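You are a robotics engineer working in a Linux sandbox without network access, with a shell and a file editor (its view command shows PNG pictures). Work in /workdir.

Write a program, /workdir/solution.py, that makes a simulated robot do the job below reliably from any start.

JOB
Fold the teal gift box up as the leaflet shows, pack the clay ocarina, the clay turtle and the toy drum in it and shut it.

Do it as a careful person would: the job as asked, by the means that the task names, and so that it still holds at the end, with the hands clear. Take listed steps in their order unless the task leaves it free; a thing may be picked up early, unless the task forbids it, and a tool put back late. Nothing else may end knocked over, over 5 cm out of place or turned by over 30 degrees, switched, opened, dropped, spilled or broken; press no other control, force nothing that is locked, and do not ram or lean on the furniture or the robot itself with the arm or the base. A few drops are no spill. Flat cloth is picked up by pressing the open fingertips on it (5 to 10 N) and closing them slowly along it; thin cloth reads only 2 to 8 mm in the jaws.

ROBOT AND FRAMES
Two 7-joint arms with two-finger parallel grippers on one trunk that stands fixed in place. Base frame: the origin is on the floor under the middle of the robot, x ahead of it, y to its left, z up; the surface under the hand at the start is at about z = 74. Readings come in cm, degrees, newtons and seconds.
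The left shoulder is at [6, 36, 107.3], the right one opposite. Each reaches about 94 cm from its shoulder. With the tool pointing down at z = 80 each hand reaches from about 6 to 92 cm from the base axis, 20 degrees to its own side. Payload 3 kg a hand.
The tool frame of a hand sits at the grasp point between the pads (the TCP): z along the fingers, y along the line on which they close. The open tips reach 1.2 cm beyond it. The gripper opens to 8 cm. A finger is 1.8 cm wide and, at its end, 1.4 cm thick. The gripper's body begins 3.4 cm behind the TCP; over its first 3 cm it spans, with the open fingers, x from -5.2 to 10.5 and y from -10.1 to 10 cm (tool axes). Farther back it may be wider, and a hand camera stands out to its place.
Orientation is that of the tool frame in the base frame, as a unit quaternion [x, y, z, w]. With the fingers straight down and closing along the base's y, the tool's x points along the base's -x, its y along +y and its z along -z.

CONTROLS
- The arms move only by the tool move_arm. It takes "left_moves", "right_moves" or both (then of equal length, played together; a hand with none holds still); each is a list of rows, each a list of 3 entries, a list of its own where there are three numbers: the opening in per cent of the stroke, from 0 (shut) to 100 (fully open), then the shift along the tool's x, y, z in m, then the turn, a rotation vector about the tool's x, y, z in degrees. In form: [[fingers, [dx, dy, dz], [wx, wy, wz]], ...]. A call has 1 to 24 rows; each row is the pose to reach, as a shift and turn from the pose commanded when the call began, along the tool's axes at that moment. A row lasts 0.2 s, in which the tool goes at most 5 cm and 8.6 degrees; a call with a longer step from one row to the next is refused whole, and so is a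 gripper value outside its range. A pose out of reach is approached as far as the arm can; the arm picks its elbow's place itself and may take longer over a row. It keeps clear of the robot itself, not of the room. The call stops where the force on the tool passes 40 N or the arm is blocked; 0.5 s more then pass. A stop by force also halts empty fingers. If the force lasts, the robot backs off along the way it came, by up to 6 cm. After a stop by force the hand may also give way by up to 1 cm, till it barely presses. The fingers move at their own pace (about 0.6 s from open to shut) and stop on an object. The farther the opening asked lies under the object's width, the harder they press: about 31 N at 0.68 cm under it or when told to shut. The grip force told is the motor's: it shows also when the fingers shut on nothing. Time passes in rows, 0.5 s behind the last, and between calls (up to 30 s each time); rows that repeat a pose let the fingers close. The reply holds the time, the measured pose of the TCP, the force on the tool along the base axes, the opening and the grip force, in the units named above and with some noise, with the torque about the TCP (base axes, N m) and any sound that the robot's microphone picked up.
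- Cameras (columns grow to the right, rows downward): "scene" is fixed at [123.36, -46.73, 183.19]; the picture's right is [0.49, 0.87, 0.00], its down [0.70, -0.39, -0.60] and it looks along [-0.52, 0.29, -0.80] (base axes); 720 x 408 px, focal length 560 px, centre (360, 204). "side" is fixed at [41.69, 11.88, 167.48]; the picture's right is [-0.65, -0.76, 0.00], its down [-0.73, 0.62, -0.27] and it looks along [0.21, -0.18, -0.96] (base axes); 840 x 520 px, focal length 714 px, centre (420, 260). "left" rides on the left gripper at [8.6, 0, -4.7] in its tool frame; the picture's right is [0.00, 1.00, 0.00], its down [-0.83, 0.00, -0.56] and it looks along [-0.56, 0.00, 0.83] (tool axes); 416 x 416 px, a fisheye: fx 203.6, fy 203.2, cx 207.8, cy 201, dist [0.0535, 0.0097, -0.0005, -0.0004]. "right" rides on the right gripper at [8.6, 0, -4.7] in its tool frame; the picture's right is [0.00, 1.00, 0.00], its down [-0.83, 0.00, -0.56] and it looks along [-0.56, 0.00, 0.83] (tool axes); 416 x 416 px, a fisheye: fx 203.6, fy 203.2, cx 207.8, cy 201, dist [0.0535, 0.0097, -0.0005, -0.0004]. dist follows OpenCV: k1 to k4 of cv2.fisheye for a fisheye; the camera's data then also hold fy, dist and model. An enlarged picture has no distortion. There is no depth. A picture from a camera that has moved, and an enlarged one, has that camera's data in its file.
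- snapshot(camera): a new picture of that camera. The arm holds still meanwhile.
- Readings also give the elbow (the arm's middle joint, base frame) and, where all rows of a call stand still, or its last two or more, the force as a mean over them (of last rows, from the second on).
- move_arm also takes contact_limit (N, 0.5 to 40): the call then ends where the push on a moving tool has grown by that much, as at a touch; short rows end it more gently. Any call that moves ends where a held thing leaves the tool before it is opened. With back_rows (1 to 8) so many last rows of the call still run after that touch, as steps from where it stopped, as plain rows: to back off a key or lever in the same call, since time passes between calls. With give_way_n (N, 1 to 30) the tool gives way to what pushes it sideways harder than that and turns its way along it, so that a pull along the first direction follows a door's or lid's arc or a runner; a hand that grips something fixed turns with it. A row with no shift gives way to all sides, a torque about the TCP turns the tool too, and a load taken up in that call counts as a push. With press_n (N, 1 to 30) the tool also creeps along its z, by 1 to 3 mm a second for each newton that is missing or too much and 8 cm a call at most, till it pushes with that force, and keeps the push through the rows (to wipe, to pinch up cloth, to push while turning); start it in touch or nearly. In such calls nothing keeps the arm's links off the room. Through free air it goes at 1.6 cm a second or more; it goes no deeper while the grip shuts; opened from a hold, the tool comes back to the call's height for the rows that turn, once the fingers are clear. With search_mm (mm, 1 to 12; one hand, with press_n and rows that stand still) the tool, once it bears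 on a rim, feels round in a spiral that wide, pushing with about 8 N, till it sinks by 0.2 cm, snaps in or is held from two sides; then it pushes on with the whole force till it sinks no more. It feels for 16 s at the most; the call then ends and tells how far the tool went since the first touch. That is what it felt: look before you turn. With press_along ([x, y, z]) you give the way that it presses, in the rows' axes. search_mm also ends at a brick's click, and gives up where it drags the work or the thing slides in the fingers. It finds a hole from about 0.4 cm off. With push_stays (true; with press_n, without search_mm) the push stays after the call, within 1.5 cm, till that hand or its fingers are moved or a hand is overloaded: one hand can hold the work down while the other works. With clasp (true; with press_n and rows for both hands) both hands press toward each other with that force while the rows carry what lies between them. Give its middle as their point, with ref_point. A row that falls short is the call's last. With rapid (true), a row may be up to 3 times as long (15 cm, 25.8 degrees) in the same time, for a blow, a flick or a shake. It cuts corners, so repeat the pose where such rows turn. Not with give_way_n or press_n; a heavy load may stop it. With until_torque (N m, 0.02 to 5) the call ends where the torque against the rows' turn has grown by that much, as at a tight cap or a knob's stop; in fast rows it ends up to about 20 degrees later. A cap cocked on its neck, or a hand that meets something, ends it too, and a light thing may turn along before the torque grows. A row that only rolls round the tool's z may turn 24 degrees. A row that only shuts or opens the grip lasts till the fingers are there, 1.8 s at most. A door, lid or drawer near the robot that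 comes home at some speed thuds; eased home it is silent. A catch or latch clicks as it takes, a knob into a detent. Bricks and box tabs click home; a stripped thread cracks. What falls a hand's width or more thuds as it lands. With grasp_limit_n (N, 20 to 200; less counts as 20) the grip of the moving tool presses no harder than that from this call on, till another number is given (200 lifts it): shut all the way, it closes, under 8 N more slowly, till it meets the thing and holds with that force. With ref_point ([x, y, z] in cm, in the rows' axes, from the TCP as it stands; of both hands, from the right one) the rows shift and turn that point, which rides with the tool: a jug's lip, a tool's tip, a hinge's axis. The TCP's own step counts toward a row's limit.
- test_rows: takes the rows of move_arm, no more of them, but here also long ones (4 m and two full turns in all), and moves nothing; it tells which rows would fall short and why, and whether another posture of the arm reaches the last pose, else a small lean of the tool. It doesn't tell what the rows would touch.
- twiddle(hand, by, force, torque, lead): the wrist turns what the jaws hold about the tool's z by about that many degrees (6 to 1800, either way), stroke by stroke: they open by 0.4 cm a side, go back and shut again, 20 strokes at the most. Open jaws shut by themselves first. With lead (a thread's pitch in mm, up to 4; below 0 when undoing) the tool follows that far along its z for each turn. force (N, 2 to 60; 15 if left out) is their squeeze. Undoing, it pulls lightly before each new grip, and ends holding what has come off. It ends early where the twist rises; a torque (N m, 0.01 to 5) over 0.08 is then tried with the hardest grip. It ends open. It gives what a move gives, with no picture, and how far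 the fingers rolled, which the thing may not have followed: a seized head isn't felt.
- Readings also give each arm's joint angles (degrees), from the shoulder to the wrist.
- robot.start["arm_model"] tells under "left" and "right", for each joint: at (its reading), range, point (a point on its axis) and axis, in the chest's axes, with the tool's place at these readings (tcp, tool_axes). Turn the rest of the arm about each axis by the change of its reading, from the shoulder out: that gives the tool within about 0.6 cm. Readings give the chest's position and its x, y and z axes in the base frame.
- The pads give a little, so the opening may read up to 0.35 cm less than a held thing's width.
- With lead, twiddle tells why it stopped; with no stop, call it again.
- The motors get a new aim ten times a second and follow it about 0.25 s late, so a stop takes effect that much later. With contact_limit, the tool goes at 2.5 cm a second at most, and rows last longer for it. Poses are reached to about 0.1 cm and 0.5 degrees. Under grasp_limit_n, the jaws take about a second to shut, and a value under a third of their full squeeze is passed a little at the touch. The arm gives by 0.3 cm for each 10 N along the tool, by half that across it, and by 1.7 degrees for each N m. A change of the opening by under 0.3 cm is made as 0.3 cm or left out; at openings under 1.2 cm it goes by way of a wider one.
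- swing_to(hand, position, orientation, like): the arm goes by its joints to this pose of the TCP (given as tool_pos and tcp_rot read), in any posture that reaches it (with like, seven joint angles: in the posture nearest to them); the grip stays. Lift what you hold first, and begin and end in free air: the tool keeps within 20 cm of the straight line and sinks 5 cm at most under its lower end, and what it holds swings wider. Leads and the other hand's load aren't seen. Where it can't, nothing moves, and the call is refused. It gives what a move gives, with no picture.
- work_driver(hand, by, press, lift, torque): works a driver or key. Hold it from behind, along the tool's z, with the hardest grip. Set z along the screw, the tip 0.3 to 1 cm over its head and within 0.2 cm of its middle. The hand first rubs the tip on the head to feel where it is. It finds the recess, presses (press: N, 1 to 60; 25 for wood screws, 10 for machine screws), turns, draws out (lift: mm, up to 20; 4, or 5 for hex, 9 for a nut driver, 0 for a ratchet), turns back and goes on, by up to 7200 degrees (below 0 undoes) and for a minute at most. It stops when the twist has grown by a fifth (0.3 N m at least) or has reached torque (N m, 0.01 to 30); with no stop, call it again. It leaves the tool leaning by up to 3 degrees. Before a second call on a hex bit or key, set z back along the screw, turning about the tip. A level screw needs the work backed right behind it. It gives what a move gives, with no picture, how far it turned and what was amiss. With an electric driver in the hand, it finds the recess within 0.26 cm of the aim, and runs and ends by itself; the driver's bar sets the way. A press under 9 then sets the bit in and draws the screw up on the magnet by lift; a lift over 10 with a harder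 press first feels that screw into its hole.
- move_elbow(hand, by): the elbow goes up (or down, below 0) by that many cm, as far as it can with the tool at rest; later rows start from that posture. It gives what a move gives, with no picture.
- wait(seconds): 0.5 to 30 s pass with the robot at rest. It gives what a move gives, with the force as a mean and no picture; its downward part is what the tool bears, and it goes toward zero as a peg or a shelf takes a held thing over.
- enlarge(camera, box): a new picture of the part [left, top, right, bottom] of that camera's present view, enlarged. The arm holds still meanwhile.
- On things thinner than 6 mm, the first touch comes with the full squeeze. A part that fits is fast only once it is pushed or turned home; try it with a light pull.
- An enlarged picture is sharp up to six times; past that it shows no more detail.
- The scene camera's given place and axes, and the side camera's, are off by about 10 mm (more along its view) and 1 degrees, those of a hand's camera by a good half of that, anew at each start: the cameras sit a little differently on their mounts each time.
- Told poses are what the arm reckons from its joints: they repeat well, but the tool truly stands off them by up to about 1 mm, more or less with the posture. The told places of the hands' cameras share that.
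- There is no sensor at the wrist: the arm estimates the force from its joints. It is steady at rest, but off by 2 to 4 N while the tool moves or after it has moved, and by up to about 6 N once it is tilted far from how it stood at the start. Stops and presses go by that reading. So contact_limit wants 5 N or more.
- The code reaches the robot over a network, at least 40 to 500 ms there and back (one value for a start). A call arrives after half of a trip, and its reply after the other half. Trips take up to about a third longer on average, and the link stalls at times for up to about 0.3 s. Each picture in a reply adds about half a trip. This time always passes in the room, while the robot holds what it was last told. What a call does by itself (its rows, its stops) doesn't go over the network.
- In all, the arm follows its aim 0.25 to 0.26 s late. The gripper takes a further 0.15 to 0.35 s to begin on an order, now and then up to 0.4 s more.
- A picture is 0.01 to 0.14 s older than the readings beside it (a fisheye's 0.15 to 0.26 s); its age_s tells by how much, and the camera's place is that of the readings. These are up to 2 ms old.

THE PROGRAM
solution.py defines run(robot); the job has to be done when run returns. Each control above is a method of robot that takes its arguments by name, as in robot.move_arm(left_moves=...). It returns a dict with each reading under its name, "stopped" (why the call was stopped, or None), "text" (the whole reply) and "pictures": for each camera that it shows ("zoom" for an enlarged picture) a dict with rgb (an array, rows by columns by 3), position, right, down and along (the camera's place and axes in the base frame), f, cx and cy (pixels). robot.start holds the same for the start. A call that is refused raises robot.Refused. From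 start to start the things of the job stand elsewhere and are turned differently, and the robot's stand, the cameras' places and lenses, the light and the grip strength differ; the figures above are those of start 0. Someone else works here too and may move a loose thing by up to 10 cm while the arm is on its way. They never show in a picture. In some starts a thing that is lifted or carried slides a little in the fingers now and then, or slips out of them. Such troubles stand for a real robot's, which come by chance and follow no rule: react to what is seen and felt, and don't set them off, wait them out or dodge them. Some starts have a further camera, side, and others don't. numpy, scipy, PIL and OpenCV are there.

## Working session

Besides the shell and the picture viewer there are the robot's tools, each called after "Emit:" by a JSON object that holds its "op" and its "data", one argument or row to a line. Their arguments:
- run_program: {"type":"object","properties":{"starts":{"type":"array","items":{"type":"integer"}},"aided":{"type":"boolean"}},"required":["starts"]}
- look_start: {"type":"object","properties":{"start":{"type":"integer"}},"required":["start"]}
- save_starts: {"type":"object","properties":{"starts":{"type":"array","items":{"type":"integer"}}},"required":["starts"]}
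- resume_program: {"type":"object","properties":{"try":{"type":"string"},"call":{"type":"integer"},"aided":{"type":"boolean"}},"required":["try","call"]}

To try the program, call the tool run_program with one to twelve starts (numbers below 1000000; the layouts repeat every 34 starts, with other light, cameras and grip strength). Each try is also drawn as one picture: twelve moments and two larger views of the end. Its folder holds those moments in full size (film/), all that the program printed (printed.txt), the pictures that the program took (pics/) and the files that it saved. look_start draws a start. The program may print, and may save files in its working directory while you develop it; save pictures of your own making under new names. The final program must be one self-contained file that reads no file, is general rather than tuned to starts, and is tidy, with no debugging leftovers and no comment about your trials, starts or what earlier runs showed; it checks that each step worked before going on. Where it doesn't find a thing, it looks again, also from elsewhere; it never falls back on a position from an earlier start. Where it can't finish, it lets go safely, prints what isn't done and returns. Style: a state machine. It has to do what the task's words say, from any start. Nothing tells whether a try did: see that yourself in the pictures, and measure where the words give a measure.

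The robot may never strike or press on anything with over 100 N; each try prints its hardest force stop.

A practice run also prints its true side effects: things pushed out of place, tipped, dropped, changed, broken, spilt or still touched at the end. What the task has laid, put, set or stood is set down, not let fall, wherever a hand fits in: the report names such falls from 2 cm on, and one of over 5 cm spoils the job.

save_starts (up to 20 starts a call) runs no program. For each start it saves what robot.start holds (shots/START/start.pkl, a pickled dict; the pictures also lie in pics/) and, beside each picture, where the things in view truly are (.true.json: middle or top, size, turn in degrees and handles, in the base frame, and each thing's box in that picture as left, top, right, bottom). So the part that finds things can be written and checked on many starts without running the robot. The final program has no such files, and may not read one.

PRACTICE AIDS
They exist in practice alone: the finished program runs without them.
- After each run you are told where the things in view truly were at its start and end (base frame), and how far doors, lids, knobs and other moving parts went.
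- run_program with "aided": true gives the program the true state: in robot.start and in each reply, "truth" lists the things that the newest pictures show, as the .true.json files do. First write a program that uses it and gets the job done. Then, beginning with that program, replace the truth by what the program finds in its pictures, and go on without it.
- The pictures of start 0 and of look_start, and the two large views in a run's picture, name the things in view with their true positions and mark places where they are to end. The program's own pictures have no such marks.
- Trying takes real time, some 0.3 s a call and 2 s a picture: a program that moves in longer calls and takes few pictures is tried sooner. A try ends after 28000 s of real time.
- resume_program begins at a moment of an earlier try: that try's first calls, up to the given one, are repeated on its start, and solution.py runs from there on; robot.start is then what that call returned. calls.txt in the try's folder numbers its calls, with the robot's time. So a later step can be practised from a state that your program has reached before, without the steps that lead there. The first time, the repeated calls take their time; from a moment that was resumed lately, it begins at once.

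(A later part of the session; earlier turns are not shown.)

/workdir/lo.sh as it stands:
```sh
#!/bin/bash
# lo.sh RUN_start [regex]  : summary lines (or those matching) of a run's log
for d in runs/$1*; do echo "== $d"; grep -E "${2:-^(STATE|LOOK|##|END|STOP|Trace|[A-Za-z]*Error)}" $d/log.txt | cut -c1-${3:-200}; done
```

```bash
cd /workdir && ./lo.sh 037_start2 '.' 230 | head -150
```

```text
== runs/037_start2
STATE survey call 0 t0
  1 t2 overview/views_from  L(61.99 15.01 29.97|0 -1 -1|8.0) R(58.98 -15.03 29.91|-2 -1 2|8.0) 
  4 t7 views_of_box/views_from  L(14.98 5.90 28.00|-1 -1 -2|8.0) R(-15.02 6.00 28.02|-0 -1 -1|8.0) box -0.4 -0.2 t0 
  7 t10 overview/views_from  L(11.36 -5.00 28.98|-1 -0 0|8.0) R(-20.71 -7.25 29.00|1 0 0|8.0) box -0.4 -0.2 t0 
TOYS oca(18.5 -5.5)e0.4 tur(24.8 -7.7)e0.9 dru(18.8 15.2)e0.2
DESK 23.5 -18.0 [59.61 -3.88 91.43] {'left': array([-0.38,  0.36, -0.28,  0.22, -0.2 ,  0.16]), 'right': array([-0.25, -0.2 ,  1.06,  0.99, -0.19,  0.12])} {'name': 'teal gift box', 'centre': [59.5, -3.9, 74.1], 'size': [15.3, 14.
STATE place call 9 t10
  10 t15 slide/stand_aside  L(40.19 10.60 35.04|0 -0 -2|8.0) 
  11 t20 site/slide  R(0.00 4.04 9.78|0 0 1|8.0) 
  12 t21 site/slide  R(0.03 3.98 1.04|1 0 2|8.0) 
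  13 t23 slide/touch*  R(-0.01 3.96 0.30|0 0 2|8.0) 
  14 t24 slide/press  R(0.01 3.94 0.29|-2 4 11|8.0) 
  15 t27 site/slide  R(0.15 9.94 0.27|1 -4 8|8.0) box 0.1 4.7 t0 
  16 t28 site/slide  R(0.10 10.15 2.85|1 0 0|8.0) box 0.1 4.8 t0 
  17 t29 views_from/rise  R(-0.05 4.07 16.00|1 -1 -1|8.0) box 0.1 -1.3 t0 
  18 t33 views_of_box/views_from  L(15.03 5.93 27.99|-1 -1 0|8.0) R(-15.00 5.95 28.02|0 0 -1|8.0) box 0.1 -1.3 t0 
LOOK 20 (55.0 -3.9 90.4) mis 0.022 cpu 0.1 err -0.01 0.17 0.4 
TOYS oca(18.6 -9.7)e0.3 tur?(24.9 -11.9)e0.9 dru(18.5 10.9)e0.2
STATE sides call 20 t33
  21 t36 sides/start_side  L(3.67 0.05 11.84|-1 1 -1|2.0) R(-16.04 0.08 12.00|1 0 1|0.0) 
  22 t37 start_side/hold  L(3.67 -0.00 0.93|-0 -1 1|2.0) 
  23 t39 hold/touch*  L(3.69 0.02 0.42|-0 -1 0|2.0) 
  24 t40 hold/press  L(3.68 -0.01 0.37|4 5 18|2.0) 
  25 t42 start_side/lift_edge  R(-15.08 0.09 1.55|0 -0 1|0.0) 
  26 t43 lift_edge/touch  R(-14.81 0.06 0.07|1 -1 2|0.0) 
  27 t45 lift_edge/touch*  R(-14.14 0.05 0.12|0 -1 1|0.0) 
  28 t46 start_side/lift_edge  R(-14.14 0.04 0.07|-4 1 3|0.0) 
  29 t50 start_side/lift_edge  R(-12.30 0.00 3.61|-6 -1 -0|0.0) rs=48
  30 t52 start_side/lift_edge  R(-15.10 0.02 1.95|1 -0 2|0.0) rs=20
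  31 t53 sides/start_side  L(3.60 0.02 11.13|-2 -0 0|2.0) R(-15.15 -0.02 12.01|0 -1 -1|0.0) 
  32 t57 sides/start_side  L(15.99 -0.05 12.03|-2 -1 1|0.0) R(-3.56 -0.04 11.98|-1 0 1|2.1) 
  33 t58 start_side/hold  R(-3.53 -0.05 1.08|-0 -0 1|2.1) 
  34 t59 hold/touch*  R(-3.53 -0.00 0.40|-1 -1 1|2.1) 
  35 t61 hold/press  R(-3.52 -0.03 0.36|-3 4 17|2.1) 
  36 t62 start_side/lift_edge  L(15.11 0.00 1.56|-2 0 1|0.0) 
  37 t64 lift_edge/touch  L(14.98 -0.01 0.12|-1 0 1|0.0) 
  38 t66 lift_edge/touch*  L(14.01 0.03 0.11|-1 -2 0|0.0) 
  39 t67 start_side/lift_edge  L(13.99 0.02 0.08|4 1 3|0.0) 
  40 t71 start_side/lift_edge  L(12.04 -0.08 3.64|5 0 1|0.0) ls=50
  41 t73 start_side/lift_edge  L(14.89 -0.04 1.99|-2 -1 1|0.0) ls=20
  42 t74 sides/start_side  L(14.86 -0.06 11.95|-0 -2 -3|0.0) R(-3.55 0.06 11.20|0 0 -0|2.1) 
  43 t75 views_from/rise  L(14.90 -0.03 15.92|-2 -0 -1|0.0) R(-3.59 -0.02 16.01|1 -1 1|2.1) 
  44 t78 views_of_box/views_from  L(14.88 6.00 27.95|-2 -1 0|8.0) R(-15.02 5.82 28.01|2 -1 0|8.0) 
LOOK 46 (55.1 -4.0 90.3) mis 0.016 cpu 0.3 err -0.04 0.14 0.3 ls=20/20 rs=19/20
TOYS oca(18.7 -9.5)e0.3 tur?(25.0 -11.7)e0.9 dru(18.5 11.1)e0.2
STATE sides call 46 t78
  47 t81 sides/fold_sides  L(14.25 -0.00 0.86|-1 -1 1|0.0) R(-14.07 -0.04 0.93|-0 -0 1|0.0) 
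  48 t86 fold_sides/arc  L(7.13 -0.15 2.42|6 -1 6|0.0) R(-7.08 -0.05 2.32|-5 1 2|0.0) box 1.3 0.2 t0 rs=99 lbe=-6 ls=139 lfe=-6
  49 t90 fold_sides/arc*  L(6.46 -0.42 2.19|3 1 5|0.9) R(-6.35 -0.25 1.47|-4 1 5|0.0) box 1.0 0.1 t0 rs=135 lbe=-25 ls=146 lfe=-24 stopped in row 14 (left hand): the force on the tool passed its limit at 40 N (the readings are fro
## Trouble with sides: stopped in row 14 (left hand): the force on the tool passed its limit at 40 N (the readings are from after the stop); the commanded pose is now the measured one
  50 t93 let_go/let_go  L(6.34 -0.35 15.65|-1 -1 -0|1.9) box 1.2 0.1 t0 rs=132 lbe=-9 ls=83 lfe=-9
  51 t96 let_go/let_go  R(-6.30 -0.27 15.85|0 0 -1|1.0) box 3.6 0.2 t0 rs=75
  52 t98 views_of_box/views_from  L(14.99 5.92 28.08|-1 -1 -0|8.0) R(-14.92 5.95 27.99|-0 -0 1|8.0) box 3.6 0.2 t0 
LOOK 54 (55.0 -0.3 92.8) mis 0.036 cpu 0.2 err -0.14 0.08 -0.2 ls=71/83 rs=74/75
TOYS oca(14.5 -10.3)e0.3 tur?(20.7 -12.7)e0.9 dru(15.3 10.3)e0.2
STATE sides call 54 t98
  55 t101 slide/stand_aside  L(36.57 5.06 35.20|-1 -0 -0|8.0) 
  56 t105 site/slide  R(-8.31 -0.01 3.08|0 -1 1|3.5) 
  57 t106 take_wall/grip  R(-8.33 0.02 3.07|0 -1 0|0.3) 
  58 t108 site/slide  R(-9.44 3.01 3.05|1 -0 -1|0.3) box -1.0 2.7 t0 
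  59 t109 site/slide  R(-9.44 3.01 3.06|1 -0 -1|3.0) box -1.0 2.7 t0 
  60 t110 views_from/rise  R(-8.38 0.03 16.02|-0 -1 0|3.0) 
  61 t114 views_of_box/views_from  L(15.01 5.87 28.09|-3 -1 -0|8.0) R(-14.91 5.92 27.98|0 0 -1|8.0) 
LOOK 63 (52.4 -1.3 90.3) mis 0.041 cpu 0.1 err -0.13 0.07 0.3 ls=85/83 rs=77/74
TOYS oca(16.0 -12.3)e0.3 tur?(22.3 -14.4)e0.9 dru(15.8 8.3)e0.2
STATE sides call 63 t114
  64 t116 sides/fold_sides  L(14.13 0.03 0.98|-0 0 -0|0.0) R(-14.01 0.05 0.93|1 1 0|0.0) 
  65 t121 fold_sides/arc  L(6.92 0.02 2.45|-0 -0 3|0.0) R(-6.79 0.03 2.33|-4 -0 3|0.0) box 0.4 0.2 t0 rs=124 ls=130
  66 t125 fold_sides/arc*  L(6.36 -0.01 1.87|3 3 8|0.0) R(-6.18 0.01 1.84|-6 0 7|0.0) box 0.4 0.1 t0 rbe=-10 rs=141 rfe=-9 lbe=-22 ls=145 lfe=-22
  67 t128 fold_sides/arc  L(10.60 0.02 3.05|-1 -1 -0|0.0) R(-10.56 0.03 3.01|3 -1 0|0.0) box 0.3 0.2 t0 rbe=-1 rs=80 rfe=-1 lbe=-10 ls=84 lfe=-10
  68 t129 views_from/rise  L(10.61 -0.01 15.93|-0 0 -2|0.0) R(-10.67 -0.04 15.98|2 1 -1|0.0) box 0.3 0.2 t0 
  69 t131 views_of_box/views_from  L(14.96 5.89 28.05|-0 1 -1|8.0) R(-15.08 5.92 28.05|1 -0 0|8.0) box 0.3 0.2 t0 
LOOK 71 (52.3 -0.9 90.4) mis 0.033 cpu 0.2 err -0.13 0.10 0.4 ls=87/84 rs=82/80
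TOYS oca(15.6 -12.3)e0.3 tur?(21.8 -14.5)e0.9 dru(15.4 8.3)e0.2
STATE ears call 71 t131
  72 t134 ears/fold_ears  L(8.00 -0.00 12.06|-2 1 1|5.0) R(-14.10 -0.01 13.01|0 -0 2|6.6) 
  73 t136 ears/fold_ears  L(8.02 -0.00 2.74|-2 0 -1|5.0) 
  74 t138 take_wall/grip  L(8.06 -0.02 2.73|-3 -0 -1|0.3) 
  75 t139 ears/fold_ears  L(8.54 0.02 2.63|-3 0 2|0.3) ls=70
  76 t141 ears/fold_ears  R(-8.52 6.68 2.62|1 1 1|7.6) 
  77 t146 ears/fold_ears  R(-6.09 -0.52 2.62|1 1 0|6.5) rbe=164 rs=72
  78 t149 ears/fold_ears  R(-5.90 6.01 8.70|1 0 -1|6.8) rbe=84
  79 t150 ears/fold_ears  R(-8.52 -6.65 2.65|1 0 2|7.6) 
  80 t156 ears/fold_ears  R(-6.03 0.57 2.68|0 1 2|6.4) rfe=162
  81 t158 ears/fold_ears  R(-5.93 -5.98 8.61|1 -1 1|6.7) rfe=84
  82 t160 ears/fold_ears  R(-15.06 0.00 14.03|2 0 1|6.4) 
  83 t162 ears/fold_ears  L(8.01 0.04 2.76|-1 -0 0|4.0) ls=82
  84 t164 views_from/rise  L(7.96 0.03 15.97|-3 -0 -1|4.0) R(-15.09 0.03 16.00|0 -1 -1|6.4) 
  85 t167 views_of_box/views_from  L(14.93 5.87 28.03|-1 -1 1|8.0) R(-15.13 5.94 28.09|1 1 -0|8.0) 
LOOK 87 (52.2 -0.8 90.3) mis 0.042 cpu 0.3 err -0.00 0.04 0.3 ls=82/82 rs=77/72 lbe=-7/-10 lfe=-7/-10 rbe=85/84 rfe=83/84
TOYS oca(15.6 -12.4)e0.3 tur?(21.8 -14.5)e0.9 dru(15.4 8.2)e0.2
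STATE ears call 87 t167
  88 t171 ears/fold_ears  L(13.94 0.02 13.05|-2 -1 1|6.6) R(-8.05 -0.02 12.05|0 0 0|5.0) 
  89 t172 ears/fold_ears  R(-8.08 0.06 2.75|0 -1 2|5.0) 
  90 t173 take_wall/grip  R(-8.09 0.06 2.82|1 -1 3|0.3) rs=82
  91 t175 ears/fold_ears  R(-8.62 0.00 2.69|1 -0 6|0.3) rs=70
  92 t177 ears/fold_ears  L(8.41 6.69 2.58|-2 0 0|7.6) 
  93 t182 ears/fold_ears  L(6.01 -0.54 2.64|-1 -1 0|6.5) lbe=164 ls=75
  94 t185 ears/fold_ears  L(5.85 6.05 8.60|-2 0 -1|6.8) lbe=85
  95 t186 ears/fold_ears  L(8.51 -6.70 2.60|-1 -1 -0|7.6) 
  96 t192 ears/fold_ears  L(5.98 0.57 2.62|-1 0 0|6.5) lfe=164
  97 t194 ears/fold_ears  L(5.82 -5.97 8.57|-3 -2 -0|6.9) lfe=85
  98 t196 ears/fold_ears  L(15.03 0.01 14.01|-2 -1 0|6.6) 
  99 t198 ears/fold_ears  R(-8.05 -0.04 2.78|0 -1 1|4.0) rs=81
  100 t199 views_from/rise  L(14.99 -0.02 16.07|-1 -1 -1|6.6) R(-8.09 0.02 16.06|0 -1 -0|4.0) 
  101 t203 views_of_box/views_from  L(14.94 5.89 28.06|-1 0 -1|7.9) R(-15.05 5.91 28.07|2 -1 -0|8.0) 
LOOK 103 (52.4 -0.7 90.1) mis 0.038 cpu 0.3 err -0.05 0.09 0.1 ls=78/76 rs=84/81 lbe=86/85 lfe=85/85 rbe=86/84 rfe=85/84
TOYS oca(15.5 -12.2)e0.3 tur?(21.8 -14.3)e0.9 dru(15.3 8.4)e0.2
STATE ears call 103 t203
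STATE front wall call 103 t203
  104 t206 curl_front/hold_lid_flat  L(2.53 16.48 14.05|-1 -1 -1|5.0) 
  105 t207 hold_lid_flat/hold  L(2.55 16.58 1.23|-1 -0 1|5.0) 
  106 t209 hold/touch*  L(2.56 16.53 0.71|-2 -1 2|5.0) 
  107 t210 hold/press  L(2.56 16.54 0.53|0 -1 23|5.0) 
  108 t212 front_wall/curl_front  R(-0.02 -19.84 14.04|0 0 1|0.0) 
  109 t214 curl_front/lift_edge  R(-0.02 -20.06 1.54|0 -1 2|0.0) 
  110 t216 lift_edge/touch  R(-0.06 -19.85 0.10|1 -0 2|0.0) 
  111 t218 lift_edge/touch*  R(-0.09 -19.06 0.13|-0 -1 1|0.0) 
  112 t219 curl_front/lift_edge  R(-0.09 -19.03 0.09|-0 -6 1|0.0) 
  113 t222 curl_front/lift_edge  R(-0.10 -17.50 3.78|-2 -8 2|0.0) fw=4 wt=25 iw=15
  114 t224 curl_front/lift_edge  R(0.04 -19.96 1.94|-0 1 1|0.0) fw=-0 wt=7 iw=1
  115 t225 curl_front/push_over  R(-0.03 -18.92 0.57|2 -6 1|0.0) 
  116 t230 curl_front/push_over  R(-0.02 -13.38 4.07|-1 -3 1|0.0) wt=22 iw=78
  117 t232 curl_front/push_over  R(-0.02 -17.09 2.54|-0 0 1|0.0) wt=10 iw=38
  118 t232 curl_front/push_over  R(0.02 -17.15 8.49|-1 0 0|0.0) 
  119 t234 views_from/rise  L(2.47 16.42 15.26|-2 -0 0|5.0) R(-0.00 -17.13 15.89|-1 1 -0|0.0) 
  120 t237 views_of_box/views_from  L(14.93 6.73 28.05|-1 0 -0|7.8) R(-15.00 6.61 28.04|-0 -0 1|8.0) 
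LOOK 122 (52.3 -0.8 89.9) mis 0.035 cpu 0.3 err -0.01 0.06 -0.1 ls=78/76 rs=83/81 fw=-0/1 wt=21/10 iw=25/37
TOYS oca(15.6 -12.3)e0.3 tur?(21.9 -14.4)e0.9 dru(15.3 8.3)e0.2
STATE front wall call 122 t237
  123 t241 raise_front/hold_lid_flat  L(2.50 16.53 13.98|-2 -1 -1|5.0) 
  124 t242 hold_lid_flat/hold  L(2.57 16.58 1.27|-1 0 -1|5.0) 
  125 t244 hold/touch*  L(2.57 16.61 0.71|-2 -1 1|5.0) 
  126 t245 hold/press  L(2.55 16.57 0.53|-1 -1 22|5.0) 
  127 t248 front_wall/raise_front  R(-0.02 -13.96 2.20|1 -0 -0|8.0) 
  128 t252 front_wall/raise_front  R(-0.04 -12.90 2.39|0 -3 0|1.0) fw=3 wt=17 iw=62
  129 t254 take_wall/grip  R(-0.02 -12.77 2.48|0 -5 1|0.3) iw=68
  130 t259 front_wall/raise_front  R(-0.13 -8.25 7.39|-1 -5 2|0.3) fw=72 wt=8 iw=24
  131 t261 front_wall/raise_front  R(-0.10 -7.01 7.60|-0 -5 2|0.3) rfe=88 fw=84 lfe=88 wt=6 iw=15
  132 t264 front_wall/raise_front  R(-0.04 -11.07 14.01|0 -1 -0|8.0) fw=40 lfe=85 wt=9 iw=34
  133 t265 views_from/rise  L(2.50 16.60 15.25|-1 -2 -0|5.0) R(-0.00 -11.06 16.02|1 0 -1|8.0) box -0.1 0.3 t0 rfe=84
  134 t268 views_of_box/views_from  L(14.94 8.96 28.02|-0 -1 -1|7.8) R(-14.97 8.94 28.05|0 -1 -2|8.0) box -0.1 0.3 t0 
LOOK 136 (52.1 -0.8 89.7) mis 0.037 cpu 0.3 err -0.09 0.12 -0.3 ls=78/76 rs=82/80 fw=39/40 wt=8/9 iw=36/34
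TOYS oca(15.7 -12.4)e0.3 tur?(21.9 -14.4)e0.9 dru(15.3 8.3)e0.2
STATE front wall call 136 t268
STATE inner wall call 136 t268
  137 t274 inner_wall/lock_front  L(7.89 3.98 3.27|-2 0 -0|5.0) 
  138 t276 take_wall/grip  L(7.70 3.96 3.34|-2 -0 2|0.3) ls=88
  139 t279 inner_wall/lock_front  R(-2.98 -18.12 7.22|-0 -1 1|4.6) 
```

```bash
cd /workdir && ./lo.sh 037_start13 '.' 230 | head -80; ./lo.sh 037_start15 '.' 230 | head -80
```

```text
== runs/037_start13
STATE survey call 0 t0
  1 t2 overview/views_from  L(61.94 15.03 29.95|-1 2 1|8.0) R(58.96 -14.99 30.00|-0 0 1|8.0) 
  4 t8 views_of_box/views_from  L(14.98 5.94 27.99|2 0 1|8.0) R(-14.99 5.91 27.98|2 -2 0|8.0) box -0.4 0.3 t0 
  7 t13 overview/views_from  L(16.18 -14.10 29.00|1 -0 -1|8.0) R(-13.29 -1.33 28.97|1 -1 0|8.0) box -0.4 0.3 t0 
TOYS oca(3.1 -26.5)e0.3 tur(18.4 -6.9)e0.5 dru(22.5 8.1)e0.2
DESK 23.5 -28.0 [ 59.56 -13.44 118.86] {'left': array([ 0.73,  0.33, -0.3 ,  0.13, -0.28,  0.07]), 'right': array([-0.67, -0.31,  0.73,  0.58, -0.51, -0.11])} {'name': 'teal gift box', 'centre': [59.4, -13.5, 74.1], 'size': [15.3,
STATE place call 9 t13
  10 t18 slide/stand_aside  L(48.93 -13.67 35.00|2 2 -2|8.0) 
  11 t23 site/slide  R(-0.02 3.95 0.99|2 -1 1|8.0) 
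  12 t25 slide/touch*  R(-0.05 3.98 0.28|1 -0 3|8.0) 
  13 t26 slide/press  R(-0.04 3.97 0.27|1 2 8|8.0) 
  14 t30 site/slide  R(2.41 6.53 0.28|-2 -2 9|8.0) box 1.4 2.4 t0 
  15 t32 site/slide  R(2.53 6.71 2.86|-1 -1 1|8.0) box 1.4 2.5 t0 
  16 t33 views_from/rise  R(-0.06 4.02 16.06|2 1 0|8.0) box 1.1 -0.2 t0 
  17 t37 views_of_box/views_from  L(14.97 5.94 28.06|3 0 -1|8.0) R(-15.03 5.93 28.02|0 1 -0|8.0) box 1.1 -0.2 t0 
LOOK 19 (56.9 -13.3 111.3) mis 0.020 cpu 0.1 err -0.01 0.22 0.3 
TOYS oca(5.4 -28.2)e0.3 tur(18.0 -7.0)e0.3 dru(20.1 8.5)e0.2
  20 t41 slide/stand_aside  L(49.22 -9.56 35.04|1 -0 -3|8.0) 
  21 t44 site/slide  R(0.02 3.99 1.06|0 -1 2|8.0) 
  22 t46 slide/touch*  R(-0.01 4.06 0.31|1 -2 2|8.0) 
  23 t47 slide/press  R(-0.01 4.04 0.30|1 1 9|8.0) 
  24 t50 site/slide  R(1.03 4.61 0.30|-2 -1 10|8.0) box 0.6 1.0 t0 
  25 t52 site/slide  R(1.12 4.80 2.91|1 -2 -0|8.0) box 0.6 1.0 t0 
  26 t53 views_from/rise  R(-0.04 4.05 16.06|2 -1 0|8.0) box 0.9 0.3 t0 
  27 t57 views_of_box/views_from  L(15.01 5.93 28.01|0 -0 -1|8.0) R(-14.94 5.97 28.02|1 -2 0|8.0) box 0.9 0.3 t0 
LOOK 29 (55.9 -13.1 106.8) mis 0.022 cpu 0.1 err 0.04 0.23 -0.2 
TOYS oca(7.1 -28.6)e0.3 tur(18.0 -6.4)e0.3 dru(18.9 9.2)e0.2
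STATE place call 29 t57
  30 t61 slide/stand_aside  L(49.24 -6.61 34.99|1 -0 0|8.0) 
  31 t65 site/slide  R(0.03 4.00 1.09|1 -1 2|8.0) 
  32 t66 slide/touch*  R(0.03 3.98 0.31|1 -1 2|8.0) 
  33 t68 slide/press  R(0.03 3.97 0.30|0 2 9|8.0) 
  34 t71 site/slide  R(0.21 3.88 0.30|0 -2 8|8.0) box -0.0 0.4 t0 
  35 t73 site/slide  R(0.26 4.05 2.87|0 -2 1|8.0) box -0.0 0.4 t0 
  36 t74 views_from/rise  R(-0.02 4.06 16.00|1 -2 0|8.0) box 0.8 0.4 t0 
  37 t79 views_of_box/views_from  L(15.03 5.95 28.03|2 0 -1|8.0) R(-15.04 5.98 28.02|2 -1 1|8.0) box 0.8 0.4 t0 
LOOK 39 (55.8 -13.1 103.9) mis 0.020 cpu 0.1 err -0.01 0.19 -0.1 
TOYS oca(8.6 -28.4)e0.3 tur(18.4 -5.7)e0.4 dru(18.4 10.0)e0.2
  40 t82 slide/stand_aside  L(49.65 -4.21 34.99|1 1 -2|8.0) 
  41 t86 site/slide  R(-0.03 4.06 1.09|1 -0 1|8.0) 
  42 t88 slide/touch*  R(-0.05 4.01 0.29|1 -1 2|8.0) 
  43 t89 slide/press  R(-0.04 3.99 0.27|0 2 10|8.0) 
  44 t92 site/slide  R(0.08 3.71 0.30|0 -2 9|8.0) box 0.0 0.3 t0 
  45 t93 site/slide  R(0.08 3.90 2.94|1 -1 0|8.0) box 0.0 0.3 t0 
  46 t94 views_from/rise  R(0.00 4.07 16.00|2 -0 -0|8.0) box 0.8 0.5 t0 
  47 t98 views_of_box/views_from  L(15.03 5.95 28.03|2 1 0|8.0) R(-15.00 5.96 28.02|0 -2 1|8.0) box 0.8 0.5 t0 
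LOOK 49 (55.7 -13.1 101.8) mis 0.020 cpu 0.1 err -0.00 0.23 -0.2 
TOYS oca(9.6 -28.1)e0.3 tur(18.5 -5.1)e0.4 dru(18.0 10.6)e0.2
STATE place call 49 t98
  50 t102 slide/stand_aside  L(49.68 -2.45 35.07|2 -1 -0|8.0) 
  51 t106 site/slide  R(-0.04 3.95 1.00|1 -1 1|8.0) 
  52 t107 slide/touch*  R(0.09 3.94 0.29|2 -1 0|8.0) 
  53 t109 slide/press  R(0.06 3.95 0.28|1 2 8|8.0) 
  54 t111 site/slide  R(-0.02 4.20 0.27|0 -1 9|8.0) box -0.2 0.5 t0 
  55 t113 site/slide  R(-0.04 4.36 2.95|1 -1 0|8.0) box -0.2 0.5 t0 
  56 t114 views_from/rise  R(-0.00 4.04 15.99|1 -0 -0|8.0) box 0.6 0.2 t0 
  57 t119 views_of_box/views_from  L(14.95 5.97 28.06|2 1 -0|8.0) R(-15.03 5.92 28.00|0 -0 0|8.0) box 0.6 0.2 t0 
LOOK 59 (55.5 -13.3 99.9) mis 0.020 cpu 0.1 err -0.03 0.22 -0.1 
TOYS oca(10.7 -28.0)e0.3 tur(18.9 -4.7)e0.4 dru(17.9 10.9)e0.2
  60 t122 slide/stand_aside  L(49.99 -0.96 35.01|2 -1 -1|8.0) 
  61 t126 site/slide  R(0.02 3.99 1.03|1 -1 2|8.0) 
  62 t128 slide/touch*  R(0.11 3.95 0.29|0 -1 1|8.0) 
  63 t129 slide/press  R(0.11 3.95 0.28|1 -0 8|8.0) 
  64 t132 site/slide  R(-0.09 3.93 0.29|-1 -1 11|8.0) box -0.2 0.4 t0 
  65 t133 site/slide  R(-0.08 4.08 2.89|1 -0 1|8.0) box -0.2 0.4 t0 
  66 t134 views_from/rise  R(-0.12 3.97 16.07|1 -1 1|8.0) box 0.4 0.3 t0 
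  67 t138 views_of_box/views_from  L(14.98 6.06 28.05|2 2 -0|8.0) R(-15.04 5.95 28.04|1 -1 0|8.0) box 0.4 0.3 t0 
LOOK 69 (55.4 -13.5 98.4) mis 0.021 cpu 0.1 err -0.03 0.18 0.4 
TOYS oca(11.6 -27.8)e0.3 tur(19.2 -4.4)e0.4 dru(17.8 11.2)e0.2
STATE place call 69 t138
  70 t142 slide/stand_aside  L(49.98 0.17 34.98|2 -1 -1|8.0) 
  71 t146 site/slide  R(0.04 4.01 1.05|-0 -0 0|8.0) 
  72 t148 slide/touch*  R(0.04 3.99 0.29|-1 -1 0|8.0) 
  73 t149 slide/press  R(0.04 3.97 0.28|-2 2 8|8.0) 
  74 t152 site/slide  R(0.61 4.29 0.28|-2 0 9|8.0) box 0.2 0.4 t0 
  75 t153 site/slide  R(0.64 4.40 3.03|0 0 2|8.0) box 0.2 0.4 t0 
  76 t155 views_from/rise  R(-0.10 4.02 15.99|1 -1 1|8.0) 
  77 t159 views_of_box/views_from  L(15.05 5.99 28.02|0 0 -2|8.0) R(-14.94 5.88 27.93|1 0 2|8.0) 
LOOK 79 (55.0 -13.3 96.0) mis 0.021 cpu 0.1 err -0.05 0.13 -0.0 
== runs/037_start15
STATE survey call 0 t0
  1 t2 overview/views_from  L(62.00 15.01 30.03|0 -1 -1|8.0) R(58.99 -15.01 30.06|0 -1 -0|8.0) 
  4 t7 views_of_box/views_from  L(15.01 5.94 27.97|1 -0 -0|8.0) R(-14.99 5.93 28.01|0 1 0|8.0) box -0.5 -0.6 t0 
  7 t11 overview/views_from  L(13.71 9.76 28.97|-0 -2 -0|8.0) R(-18.11 14.06 28.98|-0 1 0|8.0) box -0.5 -0.6 t0 
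TOYS oca(17.4 12.4)e0.3 tur(15.4 3.6)e0.6 dru(18.0 -7.2)e0.1
DESK 28.5 -27.5 [ 52.9   -5.58 267.85] {'left': array([ 0.24, -0.26,  0.74,  0.32,  0.74,  0.09]), 'right': array([ 0.23, -0.18,  0.03,  0.2 ,  0.29,  0.03])} {'name': 'teal gift box', 'centre': [53.0, -5.7, 74.1], 'size': [15.3, 
STATE place call 9 t11
  10 t16 slide/stand_aside  L(41.36 -6.48 34.96|-0 -1 -1|8.0) 
  11 t19 site/slide  R(-0.01 3.96 1.03|0 -0 1|8.0) 
  12 t20 slide/touch*  R(-0.01 3.95 0.30|-2 -1 3|8.0) 
  13 t22 slide/press  R(0.05 4.03 0.29|-3 -3 8|8.0) 
  14 t26 site/slide  R(0.34 -7.23 0.27|-1 3 9|8.0) box 0.2 -8.6 t0 
  15 t27 site/slide  R(0.26 -7.46 2.85|0 1 -0|8.0) box 0.1 -8.7 t0 
  16 t29 views_from/rise  R(-0.04 3.95 16.02|-1 2 -0|8.0) box -0.1 2.7 t0 
  17 t32 views_of_box/views_from  L(14.93 5.91 28.05|1 -1 -0|8.0) R(-15.02 5.91 28.00|-1 1 -0|8.0) box -0.1 2.7 t0 
LOOK 19 (44.1 -5.0 268.9) mis 0.015 cpu 0.1 err -0.14 0.14 -0.1 
TOYS oca(16.7 21.5)e0.4 tur(14.9 12.5)e0.6 dru(17.6 1.9)e0.0
STATE sides call 19 t32
  20 t36 sides/start_side  L(3.43 -0.03 12.03|1 1 -0|2.0) R(-16.02 0.04 12.03|-0 2 1|0.0) 
  21 t38 start_side/hold  L(3.42 0.04 1.13|-0 -1 0|2.0) 
  22 t39 hold/touch*  L(3.45 0.04 0.38|-1 -0 0|2.0) 
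  23 t41 hold/press  L(3.44 0.06 0.34|4 -3 18|2.0) 
  24 t42 start_side/lift_edge  R(-15.11 -0.07 1.56|-0 2 0|0.0) 
  25 t44 lift_edge/touch  R(-14.99 -0.04 0.02|-2 0 0|0.0) 
  26 t46 lift_edge/touch*  R(-14.24 0.03 0.12|-2 2 -1|0.0) 
  27 t47 start_side/lift_edge  R(-14.21 0.02 0.11|-10 2 2|0.0) 
  28 t52 start_side/lift_edge  R(-12.35 -0.00 3.67|-6 3 -1|0.0) rs=49
  29 t53 start_side/lift_edge  R(-15.19 -0.09 1.90|2 1 2|0.0) rs=21
  30 t55 sides/start_side  L(3.37 0.11 11.30|0 -2 -1|2.0) R(-15.22 -0.03 12.03|0 1 0|0.0) 
  31 t59 sides/start_side  L(16.08 -0.03 12.03|-0 -1 -1|0.0) R(-3.51 0.07 11.99|0 1 -0|2.1) 
  32 t60 start_side/hold  R(-3.50 0.08 1.10|0 -0 2|2.1) 
  33 t62 hold/touch*  R(-3.52 0.06 0.41|-1 0 1|2.1) 
  34 t63 hold/press  R(-3.51 0.07 0.38|-3 -4 17|2.1) 
  35 t65 start_side/lift_edge*  L(15.10 -0.01 2.16|0 -1 2|1.0)  stopped in row 4 (left hand): the force on the tool passed its limit at 55 N (the readings are from after the 
## Trouble with sides: stopped in row 4 (left hand): the force on the tool passed its limit at 55 N (the readings are from after the stop); the commanded pose is now the measured one
  36 t68 let_go/let_go  L(15.08 -0.10 15.96|-1 -1 -1|2.0) 
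  37 t71 let_go/let_go  R(-3.47 0.07 15.99|0 1 0|3.1) 
  38 t75 views_of_box/views_from  L(15.01 5.93 27.99|0 -1 -1|8.0) R(-14.92 5.85 28.07|-0 1 -2|8.0) 
LOOK 40 (44.1 -4.9 268.7) mis 0.013 cpu 0.3 err -0.16 0.21 -0.3 ls=-0/0 rs=19/21
TOYS oca(16.7 21.4)e0.4 tur(14.9 12.4)e0.6 dru(17.4 1.7)e0.1
STATE sides call 40 t75
  41 t79 sides/start_side  L(16.05 0.07 12.00|1 -1 0|0.0) R(-3.45 -0.03 12.00|0 -0 2|2.0) 
  42 t80 start_side/hold  R(-3.49 -0.01 1.04|-1 0 -0|2.0) 
  43 t82 hold/touch*  R(-3.60 0.03 0.41|-1 1 -1|2.0) 
  44 t83 hold/press  R(-3.60 0.05 0.37|-3 -4 18|2.0) 
  45 t85 start_side/lift_edge*  L(15.07 0.07 2.16|-1 -0 2|1.0)  stopped in row 4 (left hand): the force on the tool passed its limit at 191 N (the readings are from after the
## Trouble with sides: stopped in row 4 (left hand): the force on the tool passed its limit at 191 N (the readings are from after the stop); the commanded pose is now the measured one
  46 t88 let_go/let_go  L(15.06 0.10 15.84|0 0 -1|2.0) 
  47 t91 let_go/let_go  R(-3.51 0.06 16.03|-2 2 -2|3.0) 
  48 t95 views_of_box/views_from  L(15.00 5.97 28.03|1 -2 -2|8.0) R(-14.93 5.77 28.06|0 1 -0|8.0) 
LOOK 50 (44.1 -4.9 268.8) mis 0.012 cpu 0.2 err -0.15 0.19 -0.2 ls=-0/0 rs=20/21
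TOYS oca(16.7 21.4)e0.4 tur(14.9 12.4)e0.6 dru(17.6 1.8)e0.1
STATE sides call 50 t95
  51 t99 sides/start_side  L(16.03 -0.07 12.07|-1 0 0|0.0) R(-3.49 -0.09 11.94|-0 0 1|2.0) 
  52 t100 start_side/hold  R(-3.54 -0.02 1.04|-1 1 1|2.0) 
  53 t102 hold/touch*  R(-3.61 -0.00 0.39|-0 1 2|2.0) 
  54 t103 hold/press  R(-3.60 0.00 0.36|-3 -3 20|2.0) 
  55 t105 start_side/lift_edge*  L(15.03 -0.00 2.18|3 -0 4|0.2)  stopped in row 4 (left hand): the force on the tool passed its limit at 146 N (the readings are from after the
## Trouble with sides: stopped in row 4 (left hand): the force on the tool passed its limit at 146 N (the readings are from after the stop); the commanded pose is now the measured one
  56 t109 let_go/let_go  L(15.07 0.02 15.89|-1 -1 -1|1.2) 
  57 t112 let_go/let_go  R(-3.41 0.03 16.01|0 2 -2|3.0) 
  58 t115 views_of_box/views_from  L(15.02 5.97 27.99|0 -1 -1|8.0) R(-14.92 5.77 28.16|0 1 -1|8.0) 
LOOK 60 (44.1 -5.0 268.7) mis 0.015 cpu 0.2 err -0.14 0.10 -0.3 ls=-0/0 rs=20/21
TOYS oca(16.8 21.4)e0.4 tur(15.0 12.5)e0.5 dru(17.8 1.8)e0.1
STOPPED
END t115 rs=21 rbe=0 rfe=0 bw=-0 fw=0 rw=0 wt=0 iw=0 l=0 ls=0 lbe=0 lw=0 lfe=0 f=0
```

```bash
cd /workdir && ./lo.sh 037_start2/ '.' 260 | sed -n '150,200p'; ./lo.sh 037_start13 '.' 260 | sed -n '100,150p' | grep -v TOYS; grep -n "out of reach" -r runs/037_start13/calls.txt | head -3
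```

```text
  96 t192 let_go/let_go  L(15.83 0.08 12.03|1 -1 -2|1.0)  left hand out of reach, approached as far as the arm can: row 3 (row 3: the arm would meet the other arm; shor
## While letting go: the left hand fell short of its pose
  97 t196 let_go/let_go  R(-3.52 0.04 15.37|1 -2 2|3.1) box -0.0 0.3 t0 
  98 t197 views_from/rise  L(15.86 0.08 15.91|1 1 -1|1.0) box -0.0 0.3 t0 
  99 t200 views_of_box/views_from  L(14.95 5.92 28.04|1 0 -2|8.0) R(-15.13 5.90 28.01|1 0 -0|8.0) box -0.0 0.3 t0 
LOOK 101 (54.9 -13.4 95.6) mis 0.015 cpu 0.2 err 0.02 0.21 -0.4 ls=-0/0 rs=19/20
STATE sides call 101 t200
  102 t204 sides/start_side  L(15.88 0.01 12.01|1 0 1|0.0) R(-3.56 0.00 12.03|0 -0 1|2.0) 
  103 t206 start_side/hold  R(-3.47 -0.04 1.04|1 -1 3|2.0) 
  104 t207 hold/touch*  R(-3.43 -0.03 0.43|1 -0 1|2.0) 
  105 t209 hold/press  R(-3.43 -0.04 0.40|1 5 18|2.0) 
  106 t210 start_side/lift_edge  L(15.92 -0.01 12.01|1 -0 1|0.0)  left hand out of reach, approached as far as the arm can: row 1 (row 1: the arm would meet the other arm; shor
## Trouble with sides: the left hand fell short of its pose
  107 t212 let_go/let_go  L(15.91 -0.02 12.17|1 1 -0|1.0)  left hand out of reach, approached as far as the arm can: row 3 (row 3: the arm would meet the other arm; shor
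## While letting go: the left hand fell short of its pose
  108 t215 let_go/let_go  R(-3.57 0.00 15.25|0 -0 0|3.0) box -0.1 0.3 t0 
  109 t216 views_from/rise  L(15.95 -0.03 15.92|2 1 -1|1.0) box -0.1 0.3 t0 
  110 t220 views_of_box/views_from  L(15.00 5.96 28.04|-0 3 -2|8.0) R(-15.08 5.88 27.94|1 -2 0|8.0) box -0.1 0.3 t0 
LOOK 112 (54.8 -13.4 95.4) mis 0.019 cpu 0.2 err -0.06 0.20 0.4 ls=-0/0 rs=20/20
STATE sides call 112 t220
  113 t224 sides/start_side  L(15.97 0.03 12.02|1 2 -1|0.0) R(-3.49 -0.03 12.00|2 -1 1|2.0) 
  114 t225 start_side/hold  R(-3.41 -0.04 1.05|0 -0 2|2.0) 
  115 t227 hold/touch*  R(-3.44 -0.06 0.43|1 0 3|2.0) 
  116 t228 hold/press  R(-3.44 -0.08 0.40|1 5 17|2.0) 
  117 t229 start_side/lift_edge  L(15.99 0.03 12.04|-1 -0 -0|0.0)  left hand out of reach, approached as far as the arm can: row 1 (row 1: the arm would meet the other arm; shor
## Trouble with sides: the left hand fell short of its pose
  118 t231 let_go/let_go  L(15.99 0.05 12.06|-1 -0 -0|1.0)  left hand out of reach, approached as far as the arm can: row 3 (row 3: the arm would meet the other arm; shor
## While letting go: the left hand fell short of its pose
  119 t234 let_go/let_go  R(-3.54 -0.03 15.34|1 -0 0|3.0) 
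  120 t235 views_from/rise  L(16.01 0.01 15.92|-1 2 -2|1.0) 
  121 t239 views_of_box/views_from  L(15.02 5.94 28.04|1 2 -1|8.0) R(-15.03 5.91 27.97|0 -1 1|8.0) 
LOOK 123 (54.8 -13.4 95.4) mis 0.019 cpu 0.2 err 0.05 0.15 0.4 ls=-0/0 rs=20/20
STOPPED
END t239 bw=0 rbe=0 l=-0 rw=0 rs=20 lbe=0 lw=0 ls=0 f=0 fw=0 wt=-0 rfe=0 lfe=0 iw=-0grep: runs/037_start2/calls.txt/log.txt: Not a directory
grep: runs/037_start2/ck009.pkl/log.txt: Not a directory
grep: runs/037_start2/ck020.pkl/log.txt: Not a directory
grep: runs/037_start2/ck046.pkl/log.txt: Not a directory
grep: runs/037_start2/ck054.pkl/log.txt: Not a directory
grep: runs/037_start2/ck063.pkl/log.txt: Not a directory
grep: runs/037_start2/ck071.pkl/log.txt: Not a directory
grep: runs/037_start2/ck087.pkl/log.txt: Not a directory
grep: runs/037_start2/ck103.pkl/log.txt: Not a directory
grep: runs/037_start2/ck122.pkl/log.txt: Not a directory
grep: runs/037_start2/ck136.pkl/log.txt: Not a directory
grep: runs/037_start2/ck147.pkl/log.txt: Not a directory
grep: runs/037_start2/film/log.txt: No such file or directory
grep: runs/037_start2/film.png/log.txt: Not a directory
grep: runs/037_start2/log.txt/log.txt: Not a directory
grep: runs/037_start2/look020.pkl/log.txt: Not a directory
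grep: runs/037_start2/look046.pkl/log.txt: Not a directory
grep: runs/037_start2/look054.pkl/log.txt: Not a directory
grep: runs/037_start2/look063.pkl/log.txt: Not a directory
grep: runs/037_start2/look071.pkl/log.txt: Not a directory
grep: runs/037_start2/look087.pkl/log.txt: Not a directory
grep: runs/037_start2/look103.pkl/log.txt: Not a directory
grep: runs/037_start2/look122.pkl/log.txt: Not a directory
grep: runs/037_start2/look136.pkl/log.txt: Not a directory
grep: runs/037_start2/look147.pkl/log.txt: Not a directory
grep: runs/037_start2/look158.pkl/log.txt: Not a directory
grep: runs/037_start2/pics/log.txt: No such file or directory
grep: runs/037_start2/printed.txt/log.txt: Not a directory
grep: runs/037_start2/solution.py/log.txt: Not a directory
grep: runs/037_start2/view002.pkl/log.txt: Not a directory
grep: runs/037_start2/view003.pkl/log.txt: Not a directory
grep: runs/037_start2/view005.pkl/log.txt: Not a directory
grep: runs/037_start2/view006.pkl/log.txt: Not a directory
grep: runs/037_start2/view008.pkl/log.txt: Not a directory
grep: runs/037_start2/view009.pkl/log.txt: Not a directory
```

```bash
cd /workdir && ./lo.sh 037_start26 '^(STATE|LOOK|##|END|STOP|DESK)' 200; ls runs/037_start26 | head -50 | tr '\n' ' '
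```

```text
== runs/037_start26
STATE survey call 0 t0
DESK 39.0 -23.0 [69.2  -1.95 92.78] {'left': array([ 0.41,  0.2 ,  0.11,  0.47, -0.04,  0.32]), 'right': array([ 0.64, -0.48, -0.12, -0.27,  0.38,  0.  ])} {'name': 'teal gift box', 'centre': [69.2, -
STATE place call 9 t11
LOOK 20 (59.9 -8.8 89.2) mis 0.014 cpu 0.1 err -0.02 0.01 0.2 
LOOK 30 (57.6 -11.1 89.5) mis 0.016 cpu 0.1 err -0.03 -0.03 0.5 
STATE place call 30 t56
STATE sides call 30 t56
LOOK 56 (57.8 -11.1 89.5) mis 0.012 cpu 0.2 err -0.09 -0.02 0.5 ls=2/3 rs=20/20
STATE sides call 56 t105
LOOK 71 (57.9 -11.2 89.3) mis 0.015 cpu 0.2 err -0.03 -0.04 0.3 ls=21/22 rs=20/20
STATE sides call 71 t133
LOOK 79 (58.1 -10.5 89.2) mis 0.045 cpu 0.2 err -0.16 -0.03 0.2 ls=84/84 rs=71/71
STATE sides call 79 t150
LOOK 87 (58.0 -10.0 88.7) mis 0.026 cpu 0.2 err -0.08 -0.05 -0.3 ls=87/86 rs=80/78
STATE ears call 87 t168
LOOK 96 (57.0 -11.9 90.1) mis 0.028 cpu 0.1 err -0.14 0.00 0.1 ls=86/86 rs=78/78 lbe=-12/-14 lfe=-11/-14 rbe=2/-0 rfe=2/-0
STATE ears call 96 t185
LOOK 112 (57.0 -11.8 90.2) mis 0.034 cpu 0.3 err -0.08 0.06 0.2 ls=82/81 rs=74/71 lbe=-10/-12 lfe=-10/-12 rbe=82/83 rfe=84/83
STATE ears call 112 t224
LOOK 128 (57.0 -11.6 90.6) mis 0.025 cpu 0.3 err -0.06 -0.00 -0.4 ls=77/76 rs=82/79 lbe=84/85 lfe=87/84 rbe=82/83 rfe=84/83
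STATE ears call 128 t263
STATE front wall call 128 t263
LOOK 147 (56.8 -11.7 90.2) mis 0.027 cpu 0.3 err -0.06 -0.06 0.2 ls=79/76 rs=82/79 fw=1/0 wt=27/32 iw=15/11
STATE front wall call 147 t300
LOOK 161 (56.7 -11.8 89.8) mis 0.026 cpu 0.3 err -0.01 -0.06 -0.2 ls=78/76 rs=80/78 fw=41/41 wt=33/29 iw=4/9
STATE front wall call 161 t334
STATE inner wall call 161 t334
LOOK 174 (56.7 -11.8 90.0) mis 0.028 cpu 0.3 err -0.12 0.01 0.0 ls=90/88 rs=89/88 fw=90/90
STATE tabs call 174 t368
LOOK 186 (56.7 -11.8 90.0) mis 0.029 cpu 0.2 err -0.11 0.00 -0.0 ls=91/89 rs=88/89 fw=90/90
STATE back wall call 186 t389
LOOK 195 (62.5 -3.4 90.4) mis 0.033 cpu 0.2 err -0.12 -0.04 0.4 bw=-0/0 l=0/-0 f=1/-0 lw=1/1 rw=-1/0
STATE back wall call 195 t408
LOOK 214 (62.6 -3.6 89.8) mis 0.032 cpu 0.3 err -0.11 -0.01 -0.2 bw=-0/-0 l=1/0 f=46/47 lw=1/1 rw=-1/0
STATE back wall call 214 t443
LOOK 228 (62.6 -3.6 89.5) mis 0.026 cpu 0.3 err -0.13 -0.05 -0.5 bw=24/24 l=10/10 f=32/30 lw=1/1 rw=-0/0
STATE back wall call 228 t480
STATE lid parts call 228 t480
## Trouble with lid parts: the left hand fell short of its pose
## While letting go: the left hand fell short of its pose
## While letting go: stopped in row 1 (right hand): the force on the tool passed its limit at 50 N (the readings are from after the stop); the commanded pose is now the measured one
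LOOK 244 (62.9 -3.5 89.6) mis 0.030 cpu 0.3 err -0.07 -0.03 -0.4 bw=25/25 l=6/6 f=54/52 lw=2/1 rw=0/0
STATE lid parts call 244 t511
## Trouble with lid parts: the right hand fell short of its pose
## While letting go: stopped in row 1 (left hand): the force on the tool passed its limit at 58 N (the readings are from after the stop); the commanded pose is now the measured one
LOOK 267 (62.6 -3.5 89.7) mis 0.036 cpu 0.3 err -0.11 -0.09 -0.3 bw=20/24 l=9/5 f=52/52 lw=5/1 rw=59/91
STATE lid parts call 267 t558
LOOK 290 (62.9 -3.2 91.0) mis 0.036 cpu 0.3 err -0.07 -0.06 0.0 bw=22/22 l=6/6 f=53/52 lw=93/90 rw=91/91
STATE lid parts call 290 t608
STATE pack call 290 t608
## Trouble with pack: stopped in row 3 (left hand): the arm was blocked (forearm on something outside); the commanded pose is now the measured one
LOOK 298 (62.9 -3.2 91.0) mis 0.033 cpu 0.2 err -0.07 -0.10 -0.0 bw=22/22 l=6/6 f=53/52 lw=93/90 rw=92/91
STOPPED
END t626 lw=90 rbe=81 lbe=84 rs=89 rw=91 bw=22 l=6 rfe=90 ls=89 f=52 lfe=90 fw=90 wt=81 iw=98
calls.txt ck009.pkl ck030.pkl ck056.pkl ck071.pkl ck079.pkl ck087.pkl ck096.pkl ck112.pkl ck128.pkl ck147.pkl ck161.pkl ck174.pkl ck186.pkl ck195.pkl ck214.pkl ck228.pkl ck244.pkl ck267.pkl ck290.pkl film film.png log.txt look020.pkl look030.pkl look056.pkl look071.pkl look079.pkl look087.pkl look096.pkl look112.pkl look128.pkl look147.pkl look161.pkl look174.pkl look186.pkl look195.pkl look214.pkl look228.pkl look244.pkl look267.pkl look290.pkl look298.pkl pics printed.txt solution.py view002.pkl view003.pkl view005.pkl view006.pkl 
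```

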